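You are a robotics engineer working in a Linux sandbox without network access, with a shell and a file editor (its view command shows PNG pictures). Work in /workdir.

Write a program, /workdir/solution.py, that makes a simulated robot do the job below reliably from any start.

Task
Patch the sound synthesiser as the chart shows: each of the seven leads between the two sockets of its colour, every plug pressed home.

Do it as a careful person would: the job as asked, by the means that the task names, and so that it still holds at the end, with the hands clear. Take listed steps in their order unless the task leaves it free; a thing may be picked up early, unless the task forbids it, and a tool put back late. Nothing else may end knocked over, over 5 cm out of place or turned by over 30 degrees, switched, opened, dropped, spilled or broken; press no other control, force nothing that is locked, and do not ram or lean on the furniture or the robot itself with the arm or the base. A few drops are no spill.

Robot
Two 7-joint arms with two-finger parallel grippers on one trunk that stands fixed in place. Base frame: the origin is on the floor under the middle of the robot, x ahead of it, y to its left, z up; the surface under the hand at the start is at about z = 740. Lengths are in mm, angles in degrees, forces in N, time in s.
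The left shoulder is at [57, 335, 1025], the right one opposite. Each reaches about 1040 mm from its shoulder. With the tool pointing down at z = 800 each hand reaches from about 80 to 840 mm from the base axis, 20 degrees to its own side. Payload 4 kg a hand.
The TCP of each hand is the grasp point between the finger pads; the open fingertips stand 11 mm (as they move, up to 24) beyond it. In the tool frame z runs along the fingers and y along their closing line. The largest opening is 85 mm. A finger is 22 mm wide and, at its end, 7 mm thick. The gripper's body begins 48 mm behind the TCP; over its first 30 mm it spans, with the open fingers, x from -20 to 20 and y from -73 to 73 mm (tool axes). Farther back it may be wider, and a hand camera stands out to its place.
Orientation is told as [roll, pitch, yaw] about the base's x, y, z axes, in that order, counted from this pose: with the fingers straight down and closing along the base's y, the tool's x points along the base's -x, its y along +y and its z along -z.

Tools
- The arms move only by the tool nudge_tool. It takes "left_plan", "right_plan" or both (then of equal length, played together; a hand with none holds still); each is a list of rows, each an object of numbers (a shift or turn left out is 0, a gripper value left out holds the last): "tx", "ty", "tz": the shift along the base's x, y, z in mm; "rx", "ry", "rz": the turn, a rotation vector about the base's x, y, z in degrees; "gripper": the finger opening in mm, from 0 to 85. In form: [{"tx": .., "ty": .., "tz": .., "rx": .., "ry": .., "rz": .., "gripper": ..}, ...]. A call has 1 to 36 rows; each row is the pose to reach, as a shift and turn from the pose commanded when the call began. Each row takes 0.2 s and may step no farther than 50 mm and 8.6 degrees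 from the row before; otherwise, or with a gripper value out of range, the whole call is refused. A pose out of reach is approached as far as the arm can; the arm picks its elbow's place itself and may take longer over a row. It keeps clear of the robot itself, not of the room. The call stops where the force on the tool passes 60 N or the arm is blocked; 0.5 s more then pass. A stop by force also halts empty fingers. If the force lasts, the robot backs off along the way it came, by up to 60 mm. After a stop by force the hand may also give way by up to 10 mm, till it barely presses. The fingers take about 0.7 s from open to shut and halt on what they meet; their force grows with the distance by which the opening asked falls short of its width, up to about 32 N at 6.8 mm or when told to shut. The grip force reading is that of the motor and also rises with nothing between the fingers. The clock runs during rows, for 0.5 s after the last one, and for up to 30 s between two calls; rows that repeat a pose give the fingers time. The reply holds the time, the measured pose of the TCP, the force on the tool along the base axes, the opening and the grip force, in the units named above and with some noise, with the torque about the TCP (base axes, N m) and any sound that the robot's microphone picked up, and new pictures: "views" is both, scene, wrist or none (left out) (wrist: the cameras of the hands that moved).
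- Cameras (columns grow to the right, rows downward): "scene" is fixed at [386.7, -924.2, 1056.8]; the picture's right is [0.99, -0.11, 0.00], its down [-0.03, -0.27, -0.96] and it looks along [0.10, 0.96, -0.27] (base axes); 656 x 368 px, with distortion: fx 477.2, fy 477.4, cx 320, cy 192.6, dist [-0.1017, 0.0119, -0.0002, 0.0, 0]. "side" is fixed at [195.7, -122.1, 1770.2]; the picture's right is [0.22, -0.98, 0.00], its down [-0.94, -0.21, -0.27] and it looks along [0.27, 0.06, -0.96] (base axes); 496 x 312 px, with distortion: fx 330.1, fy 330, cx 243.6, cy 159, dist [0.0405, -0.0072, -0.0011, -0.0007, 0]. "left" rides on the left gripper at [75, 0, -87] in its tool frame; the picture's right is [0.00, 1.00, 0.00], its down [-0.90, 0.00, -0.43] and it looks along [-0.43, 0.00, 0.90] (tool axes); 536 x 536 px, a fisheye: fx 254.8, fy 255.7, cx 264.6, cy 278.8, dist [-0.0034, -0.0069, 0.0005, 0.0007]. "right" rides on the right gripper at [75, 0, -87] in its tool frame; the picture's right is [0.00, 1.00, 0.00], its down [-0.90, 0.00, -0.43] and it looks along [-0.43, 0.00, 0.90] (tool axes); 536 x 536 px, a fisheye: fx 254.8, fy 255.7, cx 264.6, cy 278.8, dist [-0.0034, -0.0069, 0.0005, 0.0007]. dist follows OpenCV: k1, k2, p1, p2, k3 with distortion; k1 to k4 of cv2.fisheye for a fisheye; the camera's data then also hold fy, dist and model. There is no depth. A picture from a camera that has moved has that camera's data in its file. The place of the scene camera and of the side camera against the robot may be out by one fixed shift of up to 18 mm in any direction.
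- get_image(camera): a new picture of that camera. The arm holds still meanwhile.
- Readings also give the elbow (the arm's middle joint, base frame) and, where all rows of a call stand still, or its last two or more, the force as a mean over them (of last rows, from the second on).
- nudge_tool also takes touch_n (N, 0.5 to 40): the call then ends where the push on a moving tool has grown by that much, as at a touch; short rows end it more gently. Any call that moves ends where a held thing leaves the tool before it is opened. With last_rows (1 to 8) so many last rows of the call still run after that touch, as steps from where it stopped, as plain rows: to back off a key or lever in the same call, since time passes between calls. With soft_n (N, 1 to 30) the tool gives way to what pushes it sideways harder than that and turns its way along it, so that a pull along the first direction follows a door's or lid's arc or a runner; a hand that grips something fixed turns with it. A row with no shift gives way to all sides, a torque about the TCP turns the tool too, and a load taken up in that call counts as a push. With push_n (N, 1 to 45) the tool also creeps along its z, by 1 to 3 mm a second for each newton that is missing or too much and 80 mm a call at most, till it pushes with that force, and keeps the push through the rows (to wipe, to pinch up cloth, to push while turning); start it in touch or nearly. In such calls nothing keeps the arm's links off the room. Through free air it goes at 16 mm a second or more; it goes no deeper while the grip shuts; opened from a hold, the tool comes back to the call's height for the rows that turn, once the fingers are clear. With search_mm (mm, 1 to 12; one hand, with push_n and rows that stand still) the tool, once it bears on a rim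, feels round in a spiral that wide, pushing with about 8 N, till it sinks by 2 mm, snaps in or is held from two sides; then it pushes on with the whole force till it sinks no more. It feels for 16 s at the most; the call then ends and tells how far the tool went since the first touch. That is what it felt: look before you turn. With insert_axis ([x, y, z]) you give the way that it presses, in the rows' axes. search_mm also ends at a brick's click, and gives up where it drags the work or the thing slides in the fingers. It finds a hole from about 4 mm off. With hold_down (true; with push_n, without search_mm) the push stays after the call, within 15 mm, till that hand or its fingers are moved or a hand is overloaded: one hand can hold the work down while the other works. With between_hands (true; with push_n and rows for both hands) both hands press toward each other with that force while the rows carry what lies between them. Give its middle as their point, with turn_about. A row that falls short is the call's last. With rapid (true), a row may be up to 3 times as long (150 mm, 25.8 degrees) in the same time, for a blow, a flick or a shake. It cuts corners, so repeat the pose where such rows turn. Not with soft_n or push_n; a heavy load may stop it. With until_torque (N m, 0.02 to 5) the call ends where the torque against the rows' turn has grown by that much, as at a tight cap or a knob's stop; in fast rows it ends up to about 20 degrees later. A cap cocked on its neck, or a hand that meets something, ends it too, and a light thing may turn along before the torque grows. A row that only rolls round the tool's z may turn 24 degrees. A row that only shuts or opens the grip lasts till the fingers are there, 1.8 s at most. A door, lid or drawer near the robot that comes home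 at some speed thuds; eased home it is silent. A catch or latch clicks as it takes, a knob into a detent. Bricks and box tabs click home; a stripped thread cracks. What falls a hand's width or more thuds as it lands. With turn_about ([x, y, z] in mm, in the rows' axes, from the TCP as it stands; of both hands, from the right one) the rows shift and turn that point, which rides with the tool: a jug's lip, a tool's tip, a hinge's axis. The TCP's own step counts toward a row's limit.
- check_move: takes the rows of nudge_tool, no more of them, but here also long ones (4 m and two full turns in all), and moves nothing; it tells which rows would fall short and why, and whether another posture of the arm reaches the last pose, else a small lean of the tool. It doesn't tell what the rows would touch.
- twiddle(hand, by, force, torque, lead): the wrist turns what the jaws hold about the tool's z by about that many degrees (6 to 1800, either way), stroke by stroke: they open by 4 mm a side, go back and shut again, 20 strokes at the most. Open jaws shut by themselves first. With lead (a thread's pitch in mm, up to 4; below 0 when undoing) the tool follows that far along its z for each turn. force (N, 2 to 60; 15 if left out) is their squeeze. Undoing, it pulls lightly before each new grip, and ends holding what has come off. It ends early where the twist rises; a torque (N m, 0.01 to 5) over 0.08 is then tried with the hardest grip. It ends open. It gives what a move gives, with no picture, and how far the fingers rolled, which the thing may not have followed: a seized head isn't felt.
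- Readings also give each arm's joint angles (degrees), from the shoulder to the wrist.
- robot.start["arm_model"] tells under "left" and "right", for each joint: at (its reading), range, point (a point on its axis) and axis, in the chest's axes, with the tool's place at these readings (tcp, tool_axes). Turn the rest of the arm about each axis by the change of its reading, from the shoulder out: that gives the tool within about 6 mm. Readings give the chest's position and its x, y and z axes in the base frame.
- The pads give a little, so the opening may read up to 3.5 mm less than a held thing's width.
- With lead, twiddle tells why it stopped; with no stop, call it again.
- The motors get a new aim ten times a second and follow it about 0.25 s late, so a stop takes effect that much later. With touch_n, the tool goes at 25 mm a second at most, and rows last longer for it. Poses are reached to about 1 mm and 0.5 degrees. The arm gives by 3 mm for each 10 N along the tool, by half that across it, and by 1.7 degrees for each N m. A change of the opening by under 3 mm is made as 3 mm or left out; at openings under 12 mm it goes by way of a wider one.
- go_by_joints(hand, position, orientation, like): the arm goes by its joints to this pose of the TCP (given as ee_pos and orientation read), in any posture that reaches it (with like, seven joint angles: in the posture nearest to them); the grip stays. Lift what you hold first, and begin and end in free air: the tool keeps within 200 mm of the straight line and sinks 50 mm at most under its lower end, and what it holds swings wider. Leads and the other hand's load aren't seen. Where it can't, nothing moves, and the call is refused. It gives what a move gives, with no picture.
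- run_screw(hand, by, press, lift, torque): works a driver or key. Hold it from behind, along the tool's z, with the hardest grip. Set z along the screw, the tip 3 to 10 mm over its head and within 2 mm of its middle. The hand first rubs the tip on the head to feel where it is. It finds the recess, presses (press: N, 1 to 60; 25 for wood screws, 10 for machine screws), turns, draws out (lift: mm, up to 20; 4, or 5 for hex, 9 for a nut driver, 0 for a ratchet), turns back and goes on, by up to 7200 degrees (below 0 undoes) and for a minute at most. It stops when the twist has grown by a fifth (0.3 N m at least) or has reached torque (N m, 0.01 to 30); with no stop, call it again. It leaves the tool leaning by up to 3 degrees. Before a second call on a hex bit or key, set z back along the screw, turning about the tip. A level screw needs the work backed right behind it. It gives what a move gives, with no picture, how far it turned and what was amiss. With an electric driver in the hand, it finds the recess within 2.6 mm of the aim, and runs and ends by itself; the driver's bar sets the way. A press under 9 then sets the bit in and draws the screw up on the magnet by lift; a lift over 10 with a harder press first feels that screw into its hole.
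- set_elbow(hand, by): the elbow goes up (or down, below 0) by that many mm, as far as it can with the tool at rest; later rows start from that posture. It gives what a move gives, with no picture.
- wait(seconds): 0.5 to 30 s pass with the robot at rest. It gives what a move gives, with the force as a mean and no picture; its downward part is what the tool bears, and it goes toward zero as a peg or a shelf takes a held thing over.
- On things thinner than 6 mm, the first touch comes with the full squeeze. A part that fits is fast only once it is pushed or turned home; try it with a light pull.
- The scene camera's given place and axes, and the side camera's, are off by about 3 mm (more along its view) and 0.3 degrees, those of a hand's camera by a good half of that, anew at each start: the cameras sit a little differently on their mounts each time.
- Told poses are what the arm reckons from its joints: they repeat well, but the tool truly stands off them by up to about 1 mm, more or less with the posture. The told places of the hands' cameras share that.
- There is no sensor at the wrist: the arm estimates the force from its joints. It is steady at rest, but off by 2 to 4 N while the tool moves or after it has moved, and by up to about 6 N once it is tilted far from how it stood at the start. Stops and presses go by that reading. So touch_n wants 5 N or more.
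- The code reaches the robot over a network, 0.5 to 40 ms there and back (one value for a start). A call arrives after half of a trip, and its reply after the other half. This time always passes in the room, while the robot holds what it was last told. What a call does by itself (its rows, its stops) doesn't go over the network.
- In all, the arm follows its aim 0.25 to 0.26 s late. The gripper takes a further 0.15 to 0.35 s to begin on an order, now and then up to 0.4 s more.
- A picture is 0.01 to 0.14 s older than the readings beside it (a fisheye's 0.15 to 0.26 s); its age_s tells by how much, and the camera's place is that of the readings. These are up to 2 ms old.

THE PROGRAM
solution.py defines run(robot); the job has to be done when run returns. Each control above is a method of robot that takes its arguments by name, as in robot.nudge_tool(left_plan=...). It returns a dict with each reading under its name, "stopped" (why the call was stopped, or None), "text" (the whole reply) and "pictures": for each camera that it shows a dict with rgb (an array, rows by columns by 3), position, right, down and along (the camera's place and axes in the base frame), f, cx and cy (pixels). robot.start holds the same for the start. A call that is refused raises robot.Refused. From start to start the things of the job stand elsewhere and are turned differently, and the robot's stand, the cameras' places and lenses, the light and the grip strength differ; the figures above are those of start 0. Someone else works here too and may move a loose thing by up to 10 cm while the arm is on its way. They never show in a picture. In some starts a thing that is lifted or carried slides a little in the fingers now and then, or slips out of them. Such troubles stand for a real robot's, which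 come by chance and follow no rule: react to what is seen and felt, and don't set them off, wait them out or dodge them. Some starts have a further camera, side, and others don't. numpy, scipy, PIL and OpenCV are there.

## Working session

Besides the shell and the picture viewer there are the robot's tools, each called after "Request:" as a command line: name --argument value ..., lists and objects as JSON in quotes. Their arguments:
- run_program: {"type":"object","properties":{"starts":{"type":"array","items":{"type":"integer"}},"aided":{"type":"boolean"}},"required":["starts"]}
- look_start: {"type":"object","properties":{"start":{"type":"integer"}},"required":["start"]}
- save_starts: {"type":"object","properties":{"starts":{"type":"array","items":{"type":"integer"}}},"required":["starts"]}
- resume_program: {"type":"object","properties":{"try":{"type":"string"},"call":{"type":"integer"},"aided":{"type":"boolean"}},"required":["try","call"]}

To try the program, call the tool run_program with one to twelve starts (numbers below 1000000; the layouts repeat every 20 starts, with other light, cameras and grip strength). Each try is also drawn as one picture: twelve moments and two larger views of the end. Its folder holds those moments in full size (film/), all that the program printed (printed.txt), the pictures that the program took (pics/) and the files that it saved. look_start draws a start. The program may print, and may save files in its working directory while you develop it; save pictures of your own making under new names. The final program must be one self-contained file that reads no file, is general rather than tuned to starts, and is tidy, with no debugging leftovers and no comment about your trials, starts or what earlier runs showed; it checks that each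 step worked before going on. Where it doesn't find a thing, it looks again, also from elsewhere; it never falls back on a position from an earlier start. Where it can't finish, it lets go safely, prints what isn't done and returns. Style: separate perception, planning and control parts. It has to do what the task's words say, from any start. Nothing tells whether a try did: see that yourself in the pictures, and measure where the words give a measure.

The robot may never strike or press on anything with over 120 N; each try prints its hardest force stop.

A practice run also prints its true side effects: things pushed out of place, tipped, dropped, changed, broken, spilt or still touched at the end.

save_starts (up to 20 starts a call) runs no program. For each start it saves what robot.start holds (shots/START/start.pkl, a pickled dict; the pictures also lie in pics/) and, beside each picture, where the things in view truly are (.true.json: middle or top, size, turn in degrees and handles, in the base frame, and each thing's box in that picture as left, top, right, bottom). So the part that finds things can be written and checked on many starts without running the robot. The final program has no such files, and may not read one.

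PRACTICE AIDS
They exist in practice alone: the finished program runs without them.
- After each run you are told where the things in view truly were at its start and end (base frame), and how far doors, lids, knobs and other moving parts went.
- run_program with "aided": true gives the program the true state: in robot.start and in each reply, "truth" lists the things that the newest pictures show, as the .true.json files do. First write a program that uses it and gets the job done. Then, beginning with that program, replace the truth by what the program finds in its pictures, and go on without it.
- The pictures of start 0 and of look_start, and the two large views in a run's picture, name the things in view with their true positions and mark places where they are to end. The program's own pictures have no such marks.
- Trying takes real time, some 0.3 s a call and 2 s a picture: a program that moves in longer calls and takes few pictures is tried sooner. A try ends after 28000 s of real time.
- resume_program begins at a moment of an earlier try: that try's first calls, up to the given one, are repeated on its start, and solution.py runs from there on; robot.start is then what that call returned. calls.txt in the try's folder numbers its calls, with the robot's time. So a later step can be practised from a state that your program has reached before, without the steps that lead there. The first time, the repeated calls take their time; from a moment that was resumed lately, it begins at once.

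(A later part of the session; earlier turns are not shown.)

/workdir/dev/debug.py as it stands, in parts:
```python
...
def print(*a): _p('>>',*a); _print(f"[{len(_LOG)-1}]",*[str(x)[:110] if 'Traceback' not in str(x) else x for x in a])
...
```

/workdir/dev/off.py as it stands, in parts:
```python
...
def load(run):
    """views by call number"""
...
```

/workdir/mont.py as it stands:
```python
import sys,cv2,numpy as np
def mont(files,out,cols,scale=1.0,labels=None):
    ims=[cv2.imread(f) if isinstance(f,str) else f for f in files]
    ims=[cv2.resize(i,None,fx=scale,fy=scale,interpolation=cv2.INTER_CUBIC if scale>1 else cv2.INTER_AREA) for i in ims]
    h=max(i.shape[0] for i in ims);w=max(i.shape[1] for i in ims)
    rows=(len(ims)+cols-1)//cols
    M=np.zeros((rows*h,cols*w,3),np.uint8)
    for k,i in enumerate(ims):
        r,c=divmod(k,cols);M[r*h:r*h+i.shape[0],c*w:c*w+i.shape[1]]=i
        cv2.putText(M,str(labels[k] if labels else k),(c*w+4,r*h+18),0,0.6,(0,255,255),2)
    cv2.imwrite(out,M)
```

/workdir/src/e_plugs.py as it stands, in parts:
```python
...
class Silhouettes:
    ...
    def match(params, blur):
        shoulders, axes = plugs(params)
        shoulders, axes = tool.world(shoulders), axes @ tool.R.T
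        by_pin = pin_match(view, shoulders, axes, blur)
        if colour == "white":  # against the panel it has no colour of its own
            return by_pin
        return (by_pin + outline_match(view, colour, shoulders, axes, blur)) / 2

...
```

```bash
cd /workdir; cat src/e_plugs.py; cat dev/debug.py dev/xp.py dev/mkres.py mk.sh
```

```text
# ======================================================================================
# Perception: plugs
# ======================================================================================

LYING_MATCH, GLIMPSE_MATCH, HANGING_MATCH, HELD_MATCH, SEATED_MATCH = 0.77, 0.58, 0.68, 0.45, 0.62
FLANKS = np.array([(behind, radius, side) for side in (-1.0, 1.0) for behind, radius in
                   [(t, BARREL_RADIUS) for t in (1.5, 6.0, 10.5, 15.0, 19.5, 23.5)] + [(29.0, 3.5), (33.0, 2.6)]])
RIM_ANGLES = np.radians([38.0, 58.0, 122.0, 142.0])
STEP_ANGLES = np.radians([28.0, 152.0])
OUTLINE_WEIGHTS = unit(np.r_[np.ones(len(FLANKS)), np.full(len(RIM_ANGLES), 1.5), np.ones(len(STEP_ANGLES))] ** 0.5) ** 2


class Silhouettes:
    """Plugs at many trial places (one a row), with the directions in which a view has their edges."""

    def __init__(self, view, shoulders, axes, blur):
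        sight = shoulders - BARREL / 2 * axes - view.position
        reach = np.linalg.norm(sight, axis=1, keepdims=True)
        across = unit(np.cross(axes, sight))
        facing = np.where((axes * sight).sum(axis=1, keepdims=True) > 0, -1.0, 1.0)
        self.view, self.shoulders, self.axes, self.across = view, shoulders[:, None], axes[:, None], across[:, None]
        self.lengthwise = np.cross(sight / reach, across)[:, None]
        self.depthwise = (facing * np.cross(across, axes))[:, None]
        self.gap = (blur * reach / view.focal[0])[:, None]

    def along(self, ahead, aside=0.0):
        """Points so far ahead of the shoulder, and so far beside the axis."""
        return self.shoulders + np.reshape(ahead, (-1, 1)) * self.axes + np.reshape(aside, (-1, 1)) * self.across

    def rim(self, angles, way):
        return BARREL_RADIUS * (np.cos(angles)[:, None] * self.across + way * np.sin(angles)[:, None] * self.depthwise)

    def astride(self, edges, outward):
        """The pixels just inside and just outside these edges."""
        return self.view.project(edges - self.gap * outward), self.view.project(edges + self.gap * outward)

    def contrast(self, inner, outer):
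        return np.linalg.norm(pick(self.view.log, inner) - pick(self.view.log, outer), axis=-1)


def outline_match(view, colour, shoulders, axes, blur=1.2):
    """How well plugs at these places (one a row) match the picture; about 1 for a clear match."""
    plugs, like = Silhouettes(view, shoulders, axes, blur), likeness(view, colour)
    behind, radius, side = FLANKS.T
    edges = np.concatenate([plugs.along(-behind, radius * side),
                            plugs.shoulders + plugs.rim(RIM_ANGLES, 1.0),
                            plugs.along(0.5 - BARREL) + plugs.rim(STEP_ANGLES, -1.0)], axis=1)
    outward = np.concatenate([side[:, None] * plugs.across,
                              np.repeat(plugs.lengthwise, len(RIM_ANGLES), axis=1),
                              unit(np.sign(np.cos(STEP_ANGLES))[:, None] * plugs.across - plugs.lengthwise)], axis=1)
    inner, outer = plugs.astride(edges, outward)
    outline = 0.45 * (pick(like, inner) - pick(like, outer)) + 0.3 * np.tanh(plugs.contrast(inner, outer) / 0.6)
    filled = view.sample(like, plugs.along([-3.0, -9.0, -15.0, -21.0, -28.0, -35.0]))
    pin = plugs.along([5.0, 8.0, 11.0])
    pin_shows = np.minimum(*[plugs.contrast(view.project(pin), view.project(pin + s * (PIN_RADIUS + 1.5 * plugs.gap) * plugs.across))
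                             for s in (-1.0, 1.0)])
    beside_pin = view.sample(like, np.concatenate([pin + s * 4.0 * plugs.across for s in (-1.0, 1.0)], axis=1))
    return (outline @ OUTLINE_WEIGHTS + 0.3 * filled.mean(axis=1)
            + 0.08 * np.tanh(pin_shows / 0.4).mean(axis=1) - 0.15 * beside_pin.mean(axis=1))


def pin_match(view, shoulders, axes, blur):
    """Like outline_match, but for plugs near the camera, and by the edges of pin and shoulder alone."""
    plugs = Silhouettes(view, shoulders, axes, blur)

    def edge(points, outward):
        contrast = plugs.contrast(*plugs.astride(points, outward))
        return (contrast / (contrast + 0.4)).mean(axis=1)

    def flanks(ahead, radius):
        return sum(edge(plugs.along(ahead, side * radius), side * plugs.across) for side in (-1.0, 1.0)) / 2

    present = (flanks([3.5, 6.0, 8.5, 11.0, 12.5], PIN_RADIUS) + 0.2 * flanks([-0.5, -2.0], BARREL_RADIUS)
               + 0.4 * edge(plugs.along(PIN, [-0.6, 0.6]), plugs.lengthwise)
               + 0.6 * edge(plugs.shoulders + plugs.rim(RIM_ANGLES, 1.0), plugs.lengthwise))
    stray = 0.8 * flanks([-5.0, -2.0, PIN + 2.5, PIN + 5.0], PIN_RADIUS) + 0.2 * flanks([4.0, 7.0], BARREL_RADIUS)
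    return 0.65 * (present - stray)


def blobs(view, colour, points, size, count):
    """Indices into a grid of points where the colour is thickest, the thickest first."""
    like = view.sample(likeness(view, colour), points) * view.sees(points)
    thick = cv2.GaussianBlur(like, (0, 0), 0.6 * size) - cv2.GaussianBlur(like, (0, 0), 2.2 * size)
    peaks = np.argwhere((thick == ndimage.maximum_filter(thick, int(3 * size) | 1)) & (thick > 0.1))
    return [tuple(index) for index in peaks[np.argsort(-thick[tuple(peaks.T)])][:count]]


def _lying(params):
    """Shoulders and axes of plugs on the table, for rows of (x, y, yaw) of the barrel's middle."""
    yaw = np.radians(params[:, 2])
    axes = np.stack([np.cos(yaw), np.sin(yaw), np.zeros_like(yaw)], axis=1)
    middles = np.c_[params[:, :2], np.full(len(params), TABLE_Z + BARREL_RADIUS)]
    return middles + BARREL / 2 * axes, axes


def lying_plugs(view, colour, around, reach, least=LYING_MATCH):
    """Plugs of a colour that lie on the table near a point, the clearest first."""
    step = 2.0
    grid = level_grid(around, reach, reach, step, TABLE_Z + BARREL_RADIUS)
    nudges = np.array([(along * heading(yaw)[0], along * heading(yaw)[1], yaw)
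                       for yaw in range(0, 360, 12) for along in (-6, -3, 0, 3, 6, 9)], float)
    found = []
    for index in blobs(view, colour, grid, BARREL_RADIUS / step, 14):
        trials = np.r_[grid[index][:2], 0.0] + nudges
        rough = outline_match(view, colour, *_lying(trials), blur=2.0)
        fits = []
        for half in (trials[:, 2] < 180, trials[:, 2] >= 180):
            start = trials[half][np.argmax(rough[half])]
            fits.append(climb(lambda params: outline_match(view, colour, *_lying(params)), start, [1.5, 1.5, 5.0], rounds=3))
        best, score = max(fits, key=lambda fit: fit[1])
        shoulders, axes = _lying(best[None])
        plug = Plug(shoulders[0], axes[0], score)
        sideways = 12.0 * np.cross(Z, plug.axis)
        flanks = np.array([plug.at(behind) for behind in np.linspace(-10.0, 36.0, 12)])
        if score > least and woodenness(view, np.array([flanks + sideways, flanks - sideways])) > 0.3:
            found.append(plug)
    found.sort(key=lambda plug: -plug.score)
    return [plug for k, plug in enumerate(found)
            if all(np.linalg.norm(plug.middle - better.middle) > 10.0 for better in found[:k])]


def clutter_beside(view, colour, plug):
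    """How much of other leads lies where the fingers would come down on a lying plug."""
    sideways = np.cross(Z, plug.axis)
    points = np.array([plug.at(behind) + offset * sideways - 3.0 * Z
                       for behind in np.arange(0.0, 27.0, 2.0) for offset in np.arange(-18.0, 18.1, 2.0)])
    others = np.max([view.sample(likeness(view, name), points) for name in TINTS if name != colour], axis=0)
    return float((others > 0.5).mean())


def _hanging(params):
    """Shoulders and axes of hanging plugs, for rows of the barrel's middle and two leans."""
    axes = unit(np.c_[np.tan(np.radians(params[:, 3:5])), -np.ones(len(params))])
    return params[:, :3] + BARREL / 2 * axes, axes


def _fit_hanging(views, colour, start, doubt):
    def score(params, blur):
        return np.mean([outline_match(view, colour, *_hanging(params), blur) for view in views], axis=0) - doubt(params)

    leans = np.array([(0, 0, 0, a, b) for a in range(-45, 46, 9) for b in range(-45, 46, 9)], float)
    best = np.array(start, float)
    for _ in range(2):
        trials = np.vstack([best, best * [1, 1, 1, 0, 0] + leans])
        best, _ = climb(lambda params: score(params, 2.2), trials[np.argmax(score(trials, 2.2))], [3.0, 3.0, 3.0, 6.0, 6.0], rounds=2)
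    best, value = climb(lambda params: score(params, 1.2), best, [1.0, 1.0, 1.0, 2.5, 2.5], rounds=3)
    shoulders, axes = _hanging(best[None])
    return Plug(shoulders[0], axes[0], value)


def hanging_plug(views, colour, spot):
    """The plug that hangs near a spot, as all these views have it; None if there is none.

    A single view tells little of the depth, so there the expected height counts for much.
    """
    alone = len(views) == 1

    def doubt(params):
        off = params[:, :3] - spot
        stray = 1e-4 * np.maximum(np.hypot(off[:, 0], off[:, 1]) - 60.0, 0.0) ** 2 + 2e-4 * np.maximum(np.abs(off[:, 2]) - 30.0, 0.0) ** 2
        return stray + (1.0 if alone else 0.01) * (2e-5 * (params[:, 3:] ** 2).sum(axis=1) + 4e-4 * off[:, 2] ** 2)

    view, step = views[-1], 2.0
    sight = unit(spot - view.position)
    across = unit(np.cross(sight, Z))
    flat = level_grid((0.0, 0.0), 120.0, 90.0, step, 0.0)
    screen = spot + flat[..., :1] * across + flat[..., 1:2] * np.cross(across, sight)
    offsets = np.array([(depth, rise, lean) for depth in np.arange(-100.0, 101.0, 4.0)
                        for rise in (-9, -6, -3, 0, 3, 6) for lean in range(-36, 37, 12)], float)
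    starts = []
    for index in blobs(view, colour, screen, BARREL_RADIUS / step, 16):
        middles = screen[index] + offsets[:, :1] * unit(screen[index] - view.position) + offsets[:, 1:2] * Z
        trials = np.c_[middles, offsets[:, 2:] * across[:2]]
        trials = trials[doubt(trials) <= max(doubt(trials).min(), 0.25)]
        values = np.mean([outline_match(v, colour, *_hanging(trials), 2.0) for v in views], axis=0) - doubt(trials)
        starts.append((values.max(), trials[np.argmax(values)]))
    starts.sort(key=lambda start: -start[0])
    best = max((_fit_hanging(views, colour, start, doubt) for _, start in starts[:3]), key=lambda plug: plug.score, default=None)
    return best if best and best.score > (GLIMPSE_MATCH if alone else HANGING_MATCH) else None


def swing(views, colour, plug):
    """How far a plug that hangs about there has moved between two pictures from one place."""
    shifts = np.array(list(itertools.product(np.arange(-12.0, 12.1, 1.0), np.arange(-6.0, 6.1, 1.0))))
    sight = unit(plug.middle - views[0].position)
    across = unit(np.cross(sight, Z))
    plane = np.array([across, np.cross(across, sight)])
    places = []
    for view in views:
        def score(params):
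            return outline_match(view, colour, plug.shoulder + params @ plane, np.tile(plug.axis, (len(params), 1)))

        values = score(shifts)
        weights = np.exp((values - values.max()) / 0.03)
        places.append(weights @ shifts / weights.sum())
    return float(np.linalg.norm(places[0] - places[1]))


def held_plug(view, colour, guess):
    """A held plug's place in the tool's frame, as the hand's own camera has it.

    The pads keep the plug in the tool's middle plane, and the camera lies in that plane too:
    it tells how far the plug has slid, and by foreshortening how it has turned, but no depth.
    """
    tool = view.tool

    def plugs(params):
        slant = np.radians(grip_slant(guess) + params[:, 1])
        axes = np.stack([np.sin(slant), np.zeros_like(slant), np.cos(slant)], axis=1)
        return guess.middle * [1.0, 0.0, 1.0] + (params[:, :1] + BARREL / 2) * axes + params[:, 2:] * Y, axes

    def match(params, blur):
        shoulders, axes = plugs(params)
        shoulders, axes = tool.world(shoulders), axes @ tool.R.T
        by_pin = pin_match(view, shoulders, axes, blur)
        if colour == "white":  # against the panel it has no colour of its own
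            return by_pin
        return (by_pin + outline_match(view, colour, shoulders, axes, blur)) / 2

    def score(params, blur):
        return match(params, blur) - 0.015 * np.abs(params[:, 0]) - (params[:, 1:] ** 2) @ [0.004, 0.01]

    trials = np.array(list(itertools.product(range(-12, 13), range(-12, 13, 4), [0])), float)
    best, _ = climb(lambda params: score(params, 1.2), trials[np.argmax(score(trials, 1.8))], [0.8, 2.0, 0.4])
    shoulders, axes = plugs(best[None])
    return Plug(shoulders[0], axes[0], float(match(best[None], 1.2)[0]))


def grip_slant(plug):
    """The angle from the tool's z to a held plug's pin, towards the camera."""
    return float(np.degrees(np.arctan2(plug.axis[0], plug.axis[2])))


def cord_near(view, mouth):
    """How much of the panel about a socket, in square mm, is hidden by coloured cords."""
    way = unit((mouth - view.position) * [1.0, 1.0, 0.0])
    patch = level_grid((6.0, 0.0), 15.0, 8.0, 1.0, 0.0)
    points = mouth + patch[..., :1] * way + patch[..., 1:2] * np.cross(Z, way)
    like = np.max([view.sample(likeness(view, colour), points) for colour in TINTS if colour != "white"], axis=0)
    return float((like > 0.6).sum())


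def _height_by_ring(view, mouth):
    """How high a white plug stands, by how much of its socket's dark ring shows in front of it."""
    sight = mouth - view.position
    way = unit(sight * [1.0, 1.0, 0.0])
    grey = view.rgb.mean(axis=2)
    steps = np.arange(-BARREL_RADIUS, BARREL_RADIUS, 0.25)
    strip = mouth + steps[:, None, None] * way + np.arange(-2.0, 2.1)[:, None] * np.cross(Z, way)
    around = np.median(view.sample(grey, mouth + 10.0 * np.array([heading(degrees) for degrees in range(0, 360, 20)])))
    dark = np.clip((0.58 - view.sample(grey, strip).mean(axis=1) / around) / 0.12, 0.0, 1.0)
    return float(min(0.25 * dark.sum() / np.tan(np.radians(angle_between(sight, -Z))), 6.0))


def standing_plug(view, colour, panel, socket):
    """How far a plug's shoulder stands above its socket; None if no plug is to be seen there."""
    mouth = panel.world(socket_place(socket))
    if not view.sees(mouth):
        return None
    if colour == "white":
        return _height_by_ring(view, mouth)
    rows = np.array(list(itertools.product(np.arange(-1.0, 13.0, 0.5), (-3, 0, 3), (-3, 0, 3))), float)
    axes = unit(np.c_[np.tan(np.radians(rows[:, 1:])), -np.ones(len(rows))])
    values = outline_match(view, colour, mouth - rows[:, :1] * axes, axes)
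    return float(rows[np.argmax(values), 0]) if values.max() > SEATED_MATCH else None


# ---- development only ----
import pickle as _pk, functools as _ft, traceback as _tb
np.set_printoptions(precision=1,suppress=True,linewidth=200)
_LOG=[]; _S={}
class _Proxy:
    def __init__(s,r): s.r=r; s.start=r.start; s.Refused=r.Refused; _LOG.append(('start',{},r.start)); _S['o']=r.start
    def __getattr__(s,n):
        f=getattr(s.r,n)
        def g(**k):
            o=f(**k); _LOG.append((n,k,o))
            if 'truth' in o: _S['truth']=o['truth']
            if 'left_ee_pos' in o:
                _S['o']=o
                if o.get('heard') or (o['stopped'] and 'as much as was asked' not in o['stopped']): _p('  !',o.get('heard'),(o['stopped'] or '')[:150])
            return o
        return g
_TF=[]
def _p(*a): _TF.append(' '.join(map(str,(f"[{len(_LOG)-1}|{_S['o']['time']:.0f}]",)+a)))
_print=print
def print(*a): _p('>>',*a); _print(f"[{len(_LOG)-1}]",*[str(x)[:110] if 'Traceback' not in str(x) else x for x in a])
def _tr(colour,pt):
    t=[x for x in _S.get('truth',[]) if x['name']==colour+' plug']
    if not t: return ''
    x=min(t,key=lambda x:np.linalg.norm(np.array(x['centre'])-pt)); return f"err {pt-np.array(x['centre'])} tilt {x['tilt']}/{x['yaw']:.0f}"
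def _wrapfn(name,show):
    f=globals()[name]
    def g(*a,**k):
        r=f(*a,**k); _p('  ',name,show(r,*a,**k)); return r
    globals()[name]=g
_wrapfn('hanging_plug',lambda r,views,c,spot:r and f"{len(views)} {r.score:.2f} off {r.middle-spot} tilt {angle_between(r.axis,-Z):.0f} "+_tr(c,r.at(10)))
_wrapfn('swing',lambda r,*a:f"{r:.1f}")
_wrapfn('held_plug',lambda r,own,c,g:f"{r.score:.2f} {g.shoulder} {grip_slant(g):.1f} -> {r.shoulder} {grip_slant(r):.1f} "+_tr(c,own.tool.world(r.at(10))))
_wrapfn("standing_plug",lambda r,v,c,p,s:f"{c} {s} h {r and round(r,1)}")
_wrapfn('moved_along_sight',lambda r,g,c,t,d:f"landed {d:.1f} {r.shoulder-g.shoulder} "+_tr(_S['job'].colour,t.world(g.at(10))))
def _wrapm(cls,name,show=None):
    f=getattr(cls,name)
    def g(s,*a,**k):
        if cls is Job: _S['job']=s
        if not show: _p(name,s.colour,*[x for x in a if isinstance(x,(str,tuple))])
        r=f(s,*a,**k)
        if show: _p('  ',name,show(s,r,*a,**k))
        return r
    setattr(cls,name,g)
_wrapfn('air_grasps',lambda r,reach,plug,holder:f"gap {hand_gap(r[0],holder):.0f} rpy {Rotation.from_matrix(r[0].R@TOOL_DOWN.T).as_euler('xyz',degrees=True).round()}")
_wrapfn('cord_near',lambda r,*a:r)
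for _n in 'survey pick_up hand_over put_down plug_in unplug inspect face_socket sweep pull_out'.split(): _wrapm(Job,_n)
_wrapm(Job,'close_on',lambda s,r,h,p:f"{h} w {s.arms.width(h)} f {s.arms.state[h+'_grasp_force']} {s.grips[h].shoulder} {grip_slant(s.grips[h]):.0f} at {p.middle}")
def _aim(s,r,h,so): _S['mouth']=r; return f"{r-s.room.socket(so)}"
_wrapm(Job,'aim',_aim)
def _ent(s,r,h,so,yaw):
    t=s.arms.pose(h); _S['level']=upright(s.grips[h],_S['mouth']+PIN*Z,yaw); d=(t.p-_S['level'].p)@turn(Z,yaw); return f"True fwd/left/z {d} F {s.arms.state[h+'_contact_force']} "+_tr(s.colour,t.world(s.grips[h].at(10)))
_wrapm(Job,'enter',_ent)
_wrapm(Arms,'press',lambda s,r,h,f,search=None:f"{f} {r.p-_S.get('level',r).p} {s.snaps>_S.get('sn',0)}"+str(_S.update(sn=s.snaps) or ''))
_wrapm(Arms,'take_posture',lambda s,r,h,j:f"{h} {np.degrees(s.joints(h)).round().astype(int)}")
_ns=Job.next_step
_STATES={}
def _plain(x):
    if isinstance(x,Pose): return ('Pose',x.p,x.R)
    if isinstance(x,Plug): return ('Plug',x.shoulder,x.axis,x.score)
    if isinstance(x,dict): return {k:_plain(v) for k,v in x.items()}
    if isinstance(x,list): return [_plain(v) for v in x]
    return set(x) if isinstance(x,set) else x
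def _next(s):
    _STATES[len(_LOG)-1]=_plain(dict(job={k:v for k,v in s.__dict__.items() if k not in('arms','room','reaches')},room=s.room.__dict__,arms=dict(mounts=s.arms.mounts,snaps=s.arms.snaps,pops=s.arms.pops)))
    if sum('>>' in x for x in _TF)>=_S.get('most',14) or _S['o']['time']>_S.get('tmax',1400): raise RuntimeError('dev abort')
    _ns(s)
Job.next_step=_next
_run=run
def run(robot):
    try: _run(_Proxy(robot))
    except RuntimeError as e: print(str(e))
    except Exception: print(_tb.format_exc())
    finally:
        for n,k,o in _LOG:
            for p in o.get('pictures',{}).values(): p['rgb']=cv2.imencode('.png',np.asarray(p['rgb']))[1]
        open('trace.txt','w').write('\n'.join(_TF)+'\n')
        _pk.dump(_STATES,open('states.pkl','wb'))
        _pk.dump(_LOG,open('log.pkl','wb'))
def _do2(s):
    _S['job']=s; s.__dict__.update(_rich(_R['job'])); s.room.__dict__.update(_rich(_R['room'])); s.arms.__dict__.update(_R['arms'])
    arms,room=s.arms,s.room; hand=list(s.grips)[0]; socket=s.sockets()[hand]
    yaw=socket_yaw(room,s.reaches[hand],s.grips[hand],socket)
    r=unit((s.reaches[hand].shoulder-room.socket(socket))*[1,1,0]); t=np.cross(Z,r)
    for tilt,wig in ((0,0),(18,0),(0,1.2),(18,1.2),(0,0),(28,0),(12,1.2),(18,0),(0,1.2),(28,1.2)):
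        hover=upright(s.grips[hand],room.socket(socket)+(PIN+7)*Z,yaw); s.go({hand:hover},rest=1); s.enter(hand,socket,yaw); n=arms.snaps; out=[]
        for f in (14,18,22,26):
            p0=arms.pose(hand); ax=unit(-Z+np.tan(np.radians(tilt))*r)
            rows=[dict(zip(('tx','ty'),map(float,(wig*heading(60*k)*(k>2)*(k<9))[:2]))) for k in range(10)]
            arms._nudge({hand:rows},push_n=f,insert_axis=ax.tolist()); F=np.array(arms.state[hand+'_contact_force']); d=arms.pose(hand).p-p0.p
            out.append(f"{f}:{F@r:.0f},{F@t:.0f}/{d@r:.1f},{d[2]:.1f}")
            if arms.lift_force(hand)>6: arms._nudge({hand:[dict(zip(('tx','ty','tz'),map(float,-ax*ARM_GIVE*arms.lift_force(hand))))]})
            if arms.snaps>n: out.append('SNAP'); break
        _print(tilt,wig,*out)
        if not fit_to_insert(held_plug(arms.look(hand),s.colour,s.grips[hand])): break
        arms.move([{hand:arms.pose(hand).shifted(22*Z)}],step=8.)
    raise RuntimeError('done')
Job.do=_do2
# mkres.py RUN call [leads]  -> dev/res.py
exec(open('/workdir/dev/sets.py').read())
import base64
run,call=sys.argv[1],int(sys.argv[2]); leads=int(sys.argv[3]) if len(sys.argv)>3 else 7
log,view=load(run); st=log[0][2]; f=f'/workdir/runs/{run}/states.pkl'
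if os.path.exists(f): S=pickle.load(open(f,'rb'))[call]
else:
    L=LAY[str(int(run.split('start')[1])%20)]; P=panel_pose(*L['panel']); C=chart_pose(*L['chart']); seated={}; grips={}; 
    PATCH={'red': [(0, 0), (1, 0)], 'yellow': [(1, 1), (2, 0)], 'orange': [(2, 1), (3, 0)], 'blue': [(0, 1), (3, 1)], 'purple': [(3, 2), (4, 0)], 'green': [(1, 2), (4, 1)], 'white': [(4, 2), (5, 0)]}
    for l in open(f'/workdir/runs/{run}/trace.txt'):
        if int(re.match(r'\[(\d+)',l)[1])>call: break
        if (m:=re.search(r'standing_plug (\w+) (\(.*?\))',l)): seated[ast.literal_eval(m[2])]=m[1]
        if (m:=re.search(r'close_on (\w+) .*?(\[.*?\]) (\d+)',l)): a=np.radians(float(m[3])); grips.pop(m[1],0); grips[m[1]]=('Plug',vec(m[2]),np.array([np.sin(a),0,np.cos(a)]),1.)
        if (m:=re.search(r'(pick_up|plug_in|hand_over) (\w+)',l)): c=m[2]
    o=[x[2] for x in log[:call+1] if 'left_width' in x[2]][-1]; grips={h:g for h,g in grips.items() if o[h+'_width']<14}
    dec=lambda p:{**p,'rgb':cv2.imdecode(p['rgb'],1) if np.ndim(p['rgb'])<3 else p['rgb']}
    M={h:camera_mount([View(dec(st['pictures'][h]),tpose(st,h),st[h+'_width'])]) for h in HANDS}
    S=dict(job=dict(patch=PATCH,colour=c,grips=grips),room=dict(panel=('Pose',P.p,P.R),chart=('Pose',C.p,C.R),seated=seated),arms=dict(mounts=M,snaps=len(seated),pops=0))
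    print(seated,grips.keys(),c)
S['start']={**[x[2] for x in log[:call+1] if 'left_width' in x[2]][-1],'arm_model':st['arm_model'],'chest position':st['chest position'],'pictures':{}}
S['start'].pop('truth',0)
open('/workdir/dev/res.py','w').write(f'''
import base64 as _b
_R=_pk.loads(_b.b64decode({base64.b64encode(pickle.dumps(S))!r}))
def _rich(x):
    if isinstance(x,tuple) and x and isinstance(x[0],str) and x[0] in('Pose','Plug'): return globals()[x[0]](*x[1:])
    if isinstance(x,dict): return {{k:_rich(v) for k,v in x.items()}}
    if isinstance(x,list): return [_rich(v) for v in x]
    return x
_pi=_Proxy.__init__
def _pinit(s,r):
    _pi(s,r); s.start=_S['o']=_R['start']
_Proxy.__init__=_pinit
def _do(s):
    _S['job']=s
    s.__dict__.update(_rich(_R['job'])); s.room.__dict__.update(_rich(_R['room'])); s.arms.__dict__.update(_R['arms']); _S['sn']=s.arms.snaps
    for c in [c for c in patch_order(s.patch) if not s.patched(c)][:{leads}]: s.patch_lead(c)
    s.inspect()
Job.do=_do
''')
open('/workdir/dev/res_mounts.pkl','wb').write(pickle.dumps(S['arms']['mounts']))
#!/bin/bash
cd /workdir; cat src/*.py > solution.py
for f in "$@"; do cat dev/$f.py >> solution.py; done
python3 -c "import solution" && python3 -m pyflakes solution.py 2>/dev/null | head
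```

```bash
cd /workdir; cat sh.py; ls runs | tail -30; ls runs/019_start21 runs/019_start21/film; sed -n '/yellow/,/orange/p' runs/019_start21/trace.txt | cut -c1-170 | head -60
```

```text
import sys
exec(open('/workdir/dev/off.py').read())
calls=[]
for a in sys.argv[2:]:
    calls+=list(range(int(a.split('-')[0]),int(a.split('-')[-1])+1))
sheet(sys.argv[1],calls)
012_start5
012_start7
013_start1
013_start2
013_start5
013_start7
014_start0
014_start12
014_start5
014_start7
015_start0
015_start12
015_start5
015_start7
016_start0
016_start12
016_start5
016_start7
017_start12
018_start5
019_start21
019_start22
019_start23
019_start24
019_start26
019_start28
019_start29
019_start30
020_start23
021_start23
runs/019_start21:
calls.txt
film
film.png
log.pkl
pics
printed.txt
solution.py
states.pkl
trace.txt

runs/019_start21/film:
00_0s.png
01_23s.png
02_61s.png
03_85s.png
04_108s.png
05_159s.png
06_200s.png
07_280s.png
08_350s.png
09_441s.png
10_608s.png
11_663s.png
[85|119] pick_up yellow
[92|130]    close_on right w 11.2 f 43.9 [13.3 -0.  18.6] 90 at [ 433.7 -388.   745.5]
[93|133] hand_over yellow right
[95|135]    take_posture right [-55  19 -69  73  18 100  69]
[99|144]    hanging_plug 1 1.06 off [ 19.2 -13.2  -3.1] tilt 6 err [ 4.2 -9.5 -5.1] tilt 6/-142
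[99|144]    swing 4.0
[103|148]    hanging_plug 1 1.05 off [ 20.2 -15.7  -5.8] tilt 3 err [  7.1 -13.7  -7.8] tilt 5/-141
[103|148]    swing 0.0
[107|151]    hanging_plug 1 1.05 off [14.9 -2.2  0.6] tilt 11 err [ 2.3 -0.6 -1.4] tilt 5/-141
[107|151]    swing 0.6
[107|151]    hanging_plug 2 1.02 off [13.4 -1.7  1.3] tilt 7 err [ 0.5  0.  -0.6] tilt 5/-141
[107|151]    air_grasps gap 137 rpy [ -6. -41. -32.]
[109|154]    close_on left w 11.2 f 43.7 [ 9.9  0.  32.6] 35 at [ 413.4 -260.6  876.3]
[110|154]    held_plug 0.82 [ 9.9  0.  32.6] 35.1 -> [ 9.5  0.  32.1] 34.9 err [ 0.3 -0.1 -0. ] tilt 6/-142
[110|154] hand_over yellow left
[117|168]    hanging_plug 1 1.02 off [-15.1  -9.6  -4.1] tilt 16 err [-0.5  2.2 -2. ] tilt 14/158
[117|168]    swing 0.0
[121|171]    hanging_plug 1 1.04 off [-16.8 -11.9  -1.6] tilt 9 err [-1.8 -0.4  0.5] tilt 14/158
[121|171]    swing 0.3
[121|171]    hanging_plug 2 1.02 off [-15.3 -11.2  -2.4] tilt 14 err [-1.   0.1 -0.4] tilt 14/158
[121|171]    air_grasps gap 129 rpy [ 17. -35.  68.]
[123|176]    close_on right w 10.8 f 44.1 [ 9.1  0.  32.6] 35 at [384.7  69.9 872.6]
[124|176]    held_plug 0.72 [ 9.1  0.  32.6] 35.1 -> [ 9.   0.1 32.4] 35.1 err [-0.8  0.1 -1.2] tilt 14/158
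[124|176] plug_in yellow right (2, 0)
[126|180]    held_plug 0.81 [ 9.1  0.  32.6] 35.1 -> [ 8.7 -0.1 32.5] 33.8 err [-0.6 -0.  -0.4] tilt 1/96
[126|180]    cord_near 0.0
[126|180]    aim [-0.7 -0.2  1.1]
[130|185]    enter True fwd/left/z [ 0.3  0.3 -8.3] F [3.6, 1.9, 5.2] err [ 0.3  0.2 -0.5] tilt 1/96
[131|187]   ! snap 
[132|188]    press 22.0 [ -0.1   0.7 -14.3] True
[135|191]    standing_plug yellow (2, 0) h 0.5
[135|191] plug_in yellow left (1, 1)
[137|193]    held_plug 0.72 [ 9.9  0.  32.6] 35.1 -> [ 9.8 -0.2 32.2] 35.6 err [ 0.4 -0.1 -0.4] tilt 3/-125
[137|193]    cord_near 0.0
[137|193]    aim [0.3 0.4 0.9]
[139|197]    enter True fwd/left/z [ 0.9  0.  -7.7] F [0.4, 0.9, 10.1] err [ 0.4  0.1 -0.2] tilt 2/-125
[140|199]   ! snap 
[141|200]    press 22.0 [  0.3  -0.4 -13.7] True
[144|202]    standing_plug yellow (1, 1) h 0.5
[144|202] pick_up orange
[485|661]    standing_plug yellow (2, 0) h -1.0
[485|661]    standing_plug yellow (2, 0) h 0.0
[485|661]    standing_plug yellow (2, 0) h 0.0
[485|661]    standing_plug yellow (2, 0) h None
[485|661]    standing_plug yellow (1, 1) h 2.0
[485|661]    standing_plug yellow (1, 1) h 2.0
[485|661]    standing_plug yellow (1, 1) h 0.5
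[485|661]    standing_plug yellow (1, 1) h 0.5
[485|661]    standing_plug orange (3, 0) h -1.0
```

View /workdir/runs/019_start21/film.png

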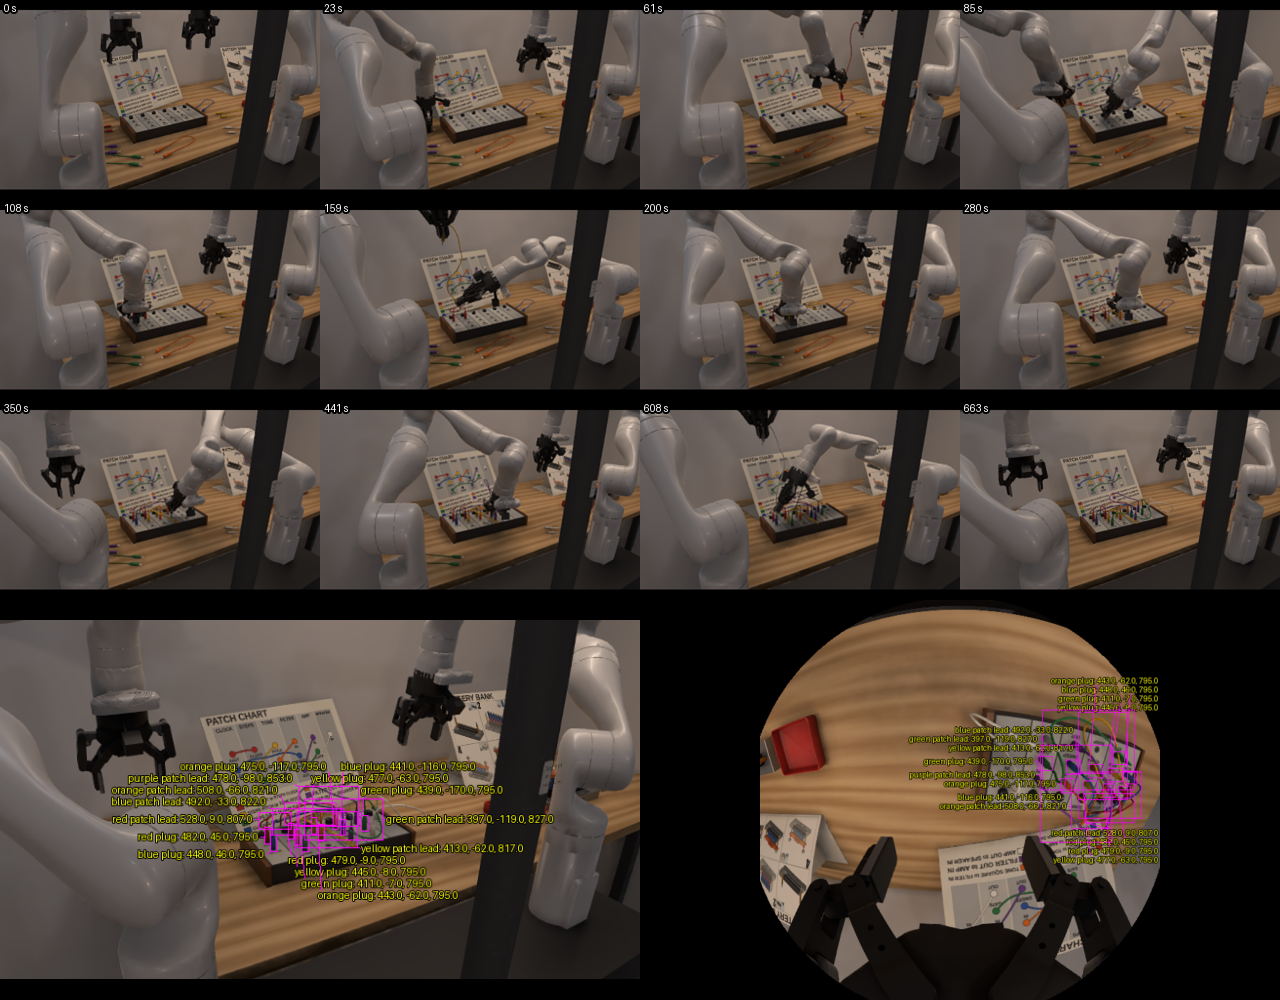

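```bash
cd /workdir; python3 sh.py 019_start21 124 126 135 137 144 146 147 148; cat dev/off.py | head -40
```

```text
import pickle,glob,json,time,sys,os
sys.path.insert(0,'/workdir')
from mont import mont
for _f in sorted(glob.glob('/workdir/src/*.py')): exec(compile(open(_f).read(),_f,'exec'))
np.set_printoptions(precision=2,suppress=True,linewidth=200)
def tpose(o,h): return Pose(np.array(o[h+'_ee_pos'],float),Rotation.from_euler('xyz',o[h+'_orientation'],degrees=True).as_matrix()@TOOL_DOWN)
def startview(i,h,mount=CAMERA_IN_TOOL):
    s=pickle.load(open(f'/workdir/shots/{i}/start.pkl','rb')); return View(s['pictures'][h],tpose(s,h),s[h+'_width'],mount)
def logviews(run):
    log=pickle.load(open(glob.glob(f'/workdir/runs/{run}*')[0]+'/log.pkl','rb')); last=None; out=[]
    for n,k,o in log:
        if 'left_ee_pos' in o: last=o
        for h,p in o.get('pictures',{}).items():
            if np.ndim(p['rgb'])<3: p['rgb']=cv2.imdecode(p['rgb'],1)
            if h in HANDS and last: out.append((h,p,tpose(last,h),last[h+'_width'],last))
    return out
def bgr(v,g=1): return np.ascontiguousarray(np.clip((v.rgb/255)**g*255,0,255).astype(np.uint8)[...,::-1])
def dots(im,uv,s=1,col=(0,0,255),r=1):
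    for u in np.reshape(uv,(-1,2)): cv2.circle(im,tuple(int(a) for a in np.round(((u+.5)*s-.5)*8)),r*8,col,-1,cv2.LINE_AA,3)
def runviews(run):
    d=glob.glob(f'/workdir/runs/{run}*')[0]; i=int(d.split('start')[-1])
    M={}; L=logviews(run)
    for h in HANDS:
        f=[x for x in L if x[0]==h and x[4].get('arm_model')]
        if f: M[h]=camera_mount([View(*f[0][1:4])]); continue
        if os.path.exists(f'/workdir/shots/{i}/start.pkl'): M[h]=camera_mount([startview(i,h)])
    return [(h,View(p,T,w,M[h]),o) for h,p,T,w,o in L]
def truths(i):
    T={}
    for f in glob.glob(f'/workdir/shots/{i}/pics/*.true.json'):
        for t in json.load(open(f))['things']:
            T.setdefault(t['name'],{})[tuple(t['centre'])]=t
    return {k:list(v.values()) for k,v in T.items()}
def zoom(v,pt,half=60,s=4,g=1):
    c=np.round(v.project(pt)).astype(int); im=cv2.copyMakeBorder(bgr(v,g),half,half,half,half,0)
    c=np.clip(c,0,535)
    return cv2.resize(im[c[1]:c[1]+2*half,c[0]:c[0]+2*half],None,fx=s,fy=s,interpolation=cv2.INTER_CUBIC),c-half
def load(run):
    """views by call number"""
    d=glob.glob(f'/workdir/runs/{run}*')[0] if '_' not in run else f'/workdir/runs/{run}'
```

View /workdir/v/a.png

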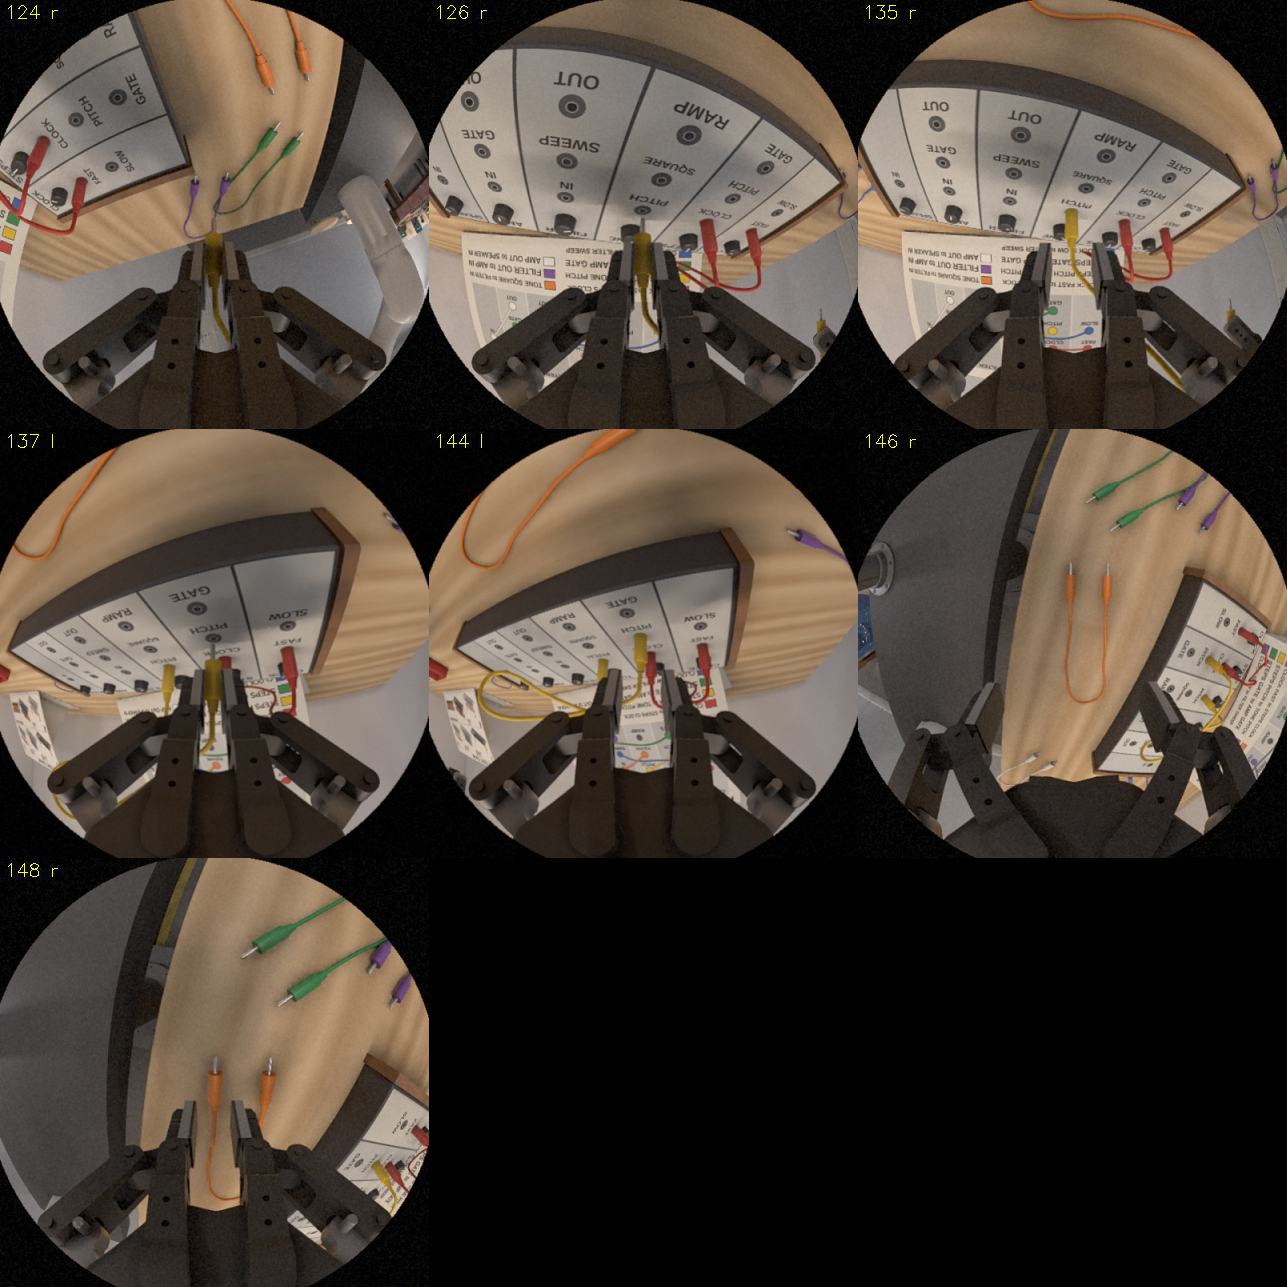

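```bash
cd /workdir; cat > dev/flop.py <<'E'
import sys,pickle,re,numpy as np,glob,ast
np.set_printoptions(precision=0,suppress=True)
for run in sys.argv[1:]:
  for d in sorted(glob.glob(f'/workdir/runs/{run}*')):
    log=pickle.load(open(d+'/log.pkl','rb')); S=pickle.load(open(d+'/states.pkl','rb')); last=S[max(S)]; _,P,R=last['room']['panel']; patch=last['job']['patch']
    T=open(d+'/trace.txt').read().split('\n'); out=[]
    for c,so in patch.items():
        calls=[(int(re.match(r'\[(\d+)',l)[1]),l) for l in T if f'plug_in {c}' in l]
        if not calls: continue
        k,l=calls[-1]; mid=np.mean([[34*(1-r),54*(2.5-q),0] for q,r in so],0); seq=[]
        for i in range(k+1,len(log)):
            o=log[i][2]
            if log[i][0]=='get_image':
                t=[x for x in o.get('truth',[]) if x['name']==c+' patch lead']
                if t: seq.append((i,(np.array(t[0]['centre'])-P)@R-mid))
        if seq: out.append(f"{c[:3]} {l.split()[3][0]} "+' '.join('%d,%d,%d'%tuple(v) for i,v in seq[:2]+seq[-1:]))
    print(d.split('/')[-1],' | '.join(out))
E
python3 dev/flop.py 019
```

```text
019_start21 red l 54,-3,39 52,-5,31 48,-7,23 | yel l -20,-38,97 -37,-38,62 -47,-28,33 | ora l 45,30,53 47,26,37 47,25,37 | blu r 48,2,46 48,3,38 47,3,38 | pur l 20,16,112 21,12,115 35,46,69 | gre l 13,-3,108 13,1,98 -27,-31,43
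019_start22 red l 53,0,41 54,0,39 48,-4,21 | yel l 50,32,58 53,30,60 51,31,41 | ora l 47,31,65 49,27,40 48,24,33 | blu r 50,2,56 51,2,56 50,3,48 | pur l 45,27,55 48,27,45 48,27,45 | gre l -9,-3,108 -9,1,99 -25,-25,34
019_start23 red l 52,-3,38 52,-3,36 49,-6,24 | yel l -28,-38,87 -35,-37,48 -42,-28,29 | ora l 45,31,48 47,27,36 47,23,30 | blu r -24,1,102 -25,-2,92 -5,-30,54 | pur l 46,24,53 46,29,48 46,28,40 | gre l -9,-4,107 -9,0,100 -30,-7,71
019_start24 red l 51,-5,40 50,-10,25 49,-10,24 | yel l 46,30,54 49,27,60 49,28,58 | ora l -19,-36,98 -36,-38,61 -46,-17,33 | blu r -24,2,102 -27,1,100 -32,-5,47 | pur l 12,11,116 11,7,118 30,48,64 | gre l 47,4,58 49,3,56 47,4,54
019_start26 red l 53,-1,43 52,-4,29 52,-4,28 | yel l 13,-48,93 2,-47,87 26,-47,41 | ora l 46,30,51 48,29,45 48,29,45 | blu r 46,2,50 47,3,45 47,3,45 | pur l 11,11,117 8,21,104 -35,-33,38 | gre l -9,-4,108 -10,0,97 -29,-26,42
019_start28 red l 7,-4,118 1,12,106 56,13,62 | yel l 42,32,76 44,32,62 46,34,50 | ora l 40,28,50 39,28,47 39,28,46 | blu r -21,2,103 -21,-1,92 -17,-34,44 | pur l 16,14,112 16,12,114 27,50,62 | gre l 46,7,52 48,6,49 48,6,49
019_start29 red l 54,-4,42 51,-8,26 51,12,21 | yel l -24,-39,90 -36,-38,53 -48,6,31 | ora l -9,-37,102 -10,-27,102 -29,-14,36 | blu r 48,0,49 48,2,37 47,28,33 | pur l 43,28,50 44,28,49 36,52,40 | gre l -18,-4,104 -18,0,94 -19,68,80
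019_start30 red l 67,31,38 66,26,25 48,-2,21 | yel l 71,55,54 76,54,51 52,22,38 | ora l 68,-22,103 59,-14,102 -24,-40,35 | blu r 83,24,58 83,24,53 48,4,47 | pur l 107,51,41 110,52,37 43,28,33 | gre l 38,-30,83 37,-29,81 -12,-354,-766
```

```bash
cd /workdir; cat dev/stat.py; python3 dev/stat.py 019 | cut -c1-230 | grep -i "land\|L" | head -70
```

```text
import re,sys,collections,numpy as np
for run in sys.argv[1:]:
    L=open(f'/workdir/runs/{run}/trace.txt').read().split('\n'); out=[]; cur=None; grasps=[]
    for l in L:
        if (m:=re.match(r'\[(\d+)\|\d+\] plug_in (\w+) (\w+)',l)): cur=[f'{m[1]}{m[2][0]}{m[3][0].upper()}']; out.append(cur); sl=None
        elif re.match(r'\[\d+\|\d+\] [a-z]',l): cur=None
        elif cur is None: continue
        elif 'held_plug' in l and sl is None: sl=re.search(r'-> \[.*?\] ([\d.]+)',l)[1]; cur.append(f'/{float(sl):.0f}')
        elif 'landed' in l: cur.append('x')
        elif 'enter' in l: cur.append('e' if 'True' in l else 'F')
        elif 'press' in l: cur.append('S' if 'True' in l else 'n')
        elif '>>' in l: cur.append('!')
    print(run[-7:],' '.join(''.join(c) for c in out))Traceback (most recent call last):
  File "/workdir/dev/stat.py", line 3, in <module>
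    L=open(f'/workdir/runs/{run}/trace.txt').read().split('\n'); out=[]; cur=None; grasps=[]
      ~~~~^^^^^^^^^^^^^^^^^^^^^^^^^^^^^^^^^^
FileNotFoundError: [Errno 2] No such file or directory: '/workdir/runs/019/trace.txt'
```

```bash
cd /workdir; cat > dev/land.py <<'E'
import re,sys,glob
for run in sys.argv[1:]:
  for d in sorted(glob.glob(f'/workdir/runs/{run}*')):
    cur=None; out=[]
    for l in open(d+'/trace.txt'):
        if (m:=re.match(r'\[(\d+)\|\d+\] plug_in (\w+) (\w+)',l)): cur=[f'{m[1]}{m[2][:2]}{m[3][0].upper()}']; out.append(cur)
        elif re.match(r'\[\d+\|\d+\] (pick|hand|insp)',l): cur=None
        elif cur is None: continue
        elif (m:=re.search(r'landed (\S+) \[.*?\] ?(?:err \[(.*?)\])?',l)): cur.append(m[1]+('('+','.join(m[2].split())+')' if m[2] else ''))
        elif (m:=re.search(r'enter True fwd/left/z \[(.*?)\]',l)): cur.append('e'+m[1].split()[0])
    print(d[-7:],' | '.join(' '.join(c) for c in out if len(c)>2 and not c[1].startswith('e')))
E
python3 dev/land.py 019
```

```text
start21 305puL -2.2 e0.7 | 440whR 1.3 e-0.3 | 454whL 3.0 -1.2 0.2 e-4.3
start22 50reR 1.3(1.,0.1,-1.4) e0.3 | 79reL 0.3(0.3,-0.3,0.1) 1.3(-0.4,0.,-0.1) -2.1(-1.9,1.2,0.8) e1.1 | 204orR 0.1(-1.7,-1.,0.6) 0.6(-2.6,-0.4,1.3) -1.1(-3.1,-1.5,1.2) e0.3 | 293blR 1.4(-1.3,-0.,0.8) -2.0(-3.6,-0.9,1.8) e0.3 | 354puR 0.9 e0.9 | 506whL 1.3 -1.1 -0.2 e-0.1 e0.7
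start23 279blL 1.2(-0.9,-0.1,-1.) -0.5(-1.8,0.5,0.8) 0.2(-1.5,0.3,-0.2) e-1.4 | 573whR 0.7 -1.2 e0.1 | 593whL 2.2 -2.1 1.7 e-2.
start24 396grL -1.5(-1.2,1.,1.2) e0.8
start26 232blL 0.5(0.3,0.,0.1) -0.3(-1.,0.1,0.6) e-0.3 | 439whR 0.1 0.1 -0.2 e-0.9
start28 313puL -1.4 e0.3 | 443whL 1.3 -0.6 0.0 e-3.2
start29 113yeR -2.6(-4.1,-2.2,2.5) e0.3 | 355puR 0.9 e0.2 e-0. | 537whL 0.4 0.5 -0.2 e-1.9 2.1 -2.3 e-0.8
start30 50reR 0.4(1.1,-0.3,-0.3) e0.6 | 180orR -1.9(-3.,-1.6,1.6) e0.5 | 410grL -2.2(-4.8,1.,2.5) e0.2 | 517whL -15.5 -11.9 | 712grL 2.0(0.6,-0.1,-0.3) 0.0(-2.5,0.5,1.5) -0.0(-2.2,0.4,1.5) e3.8
```

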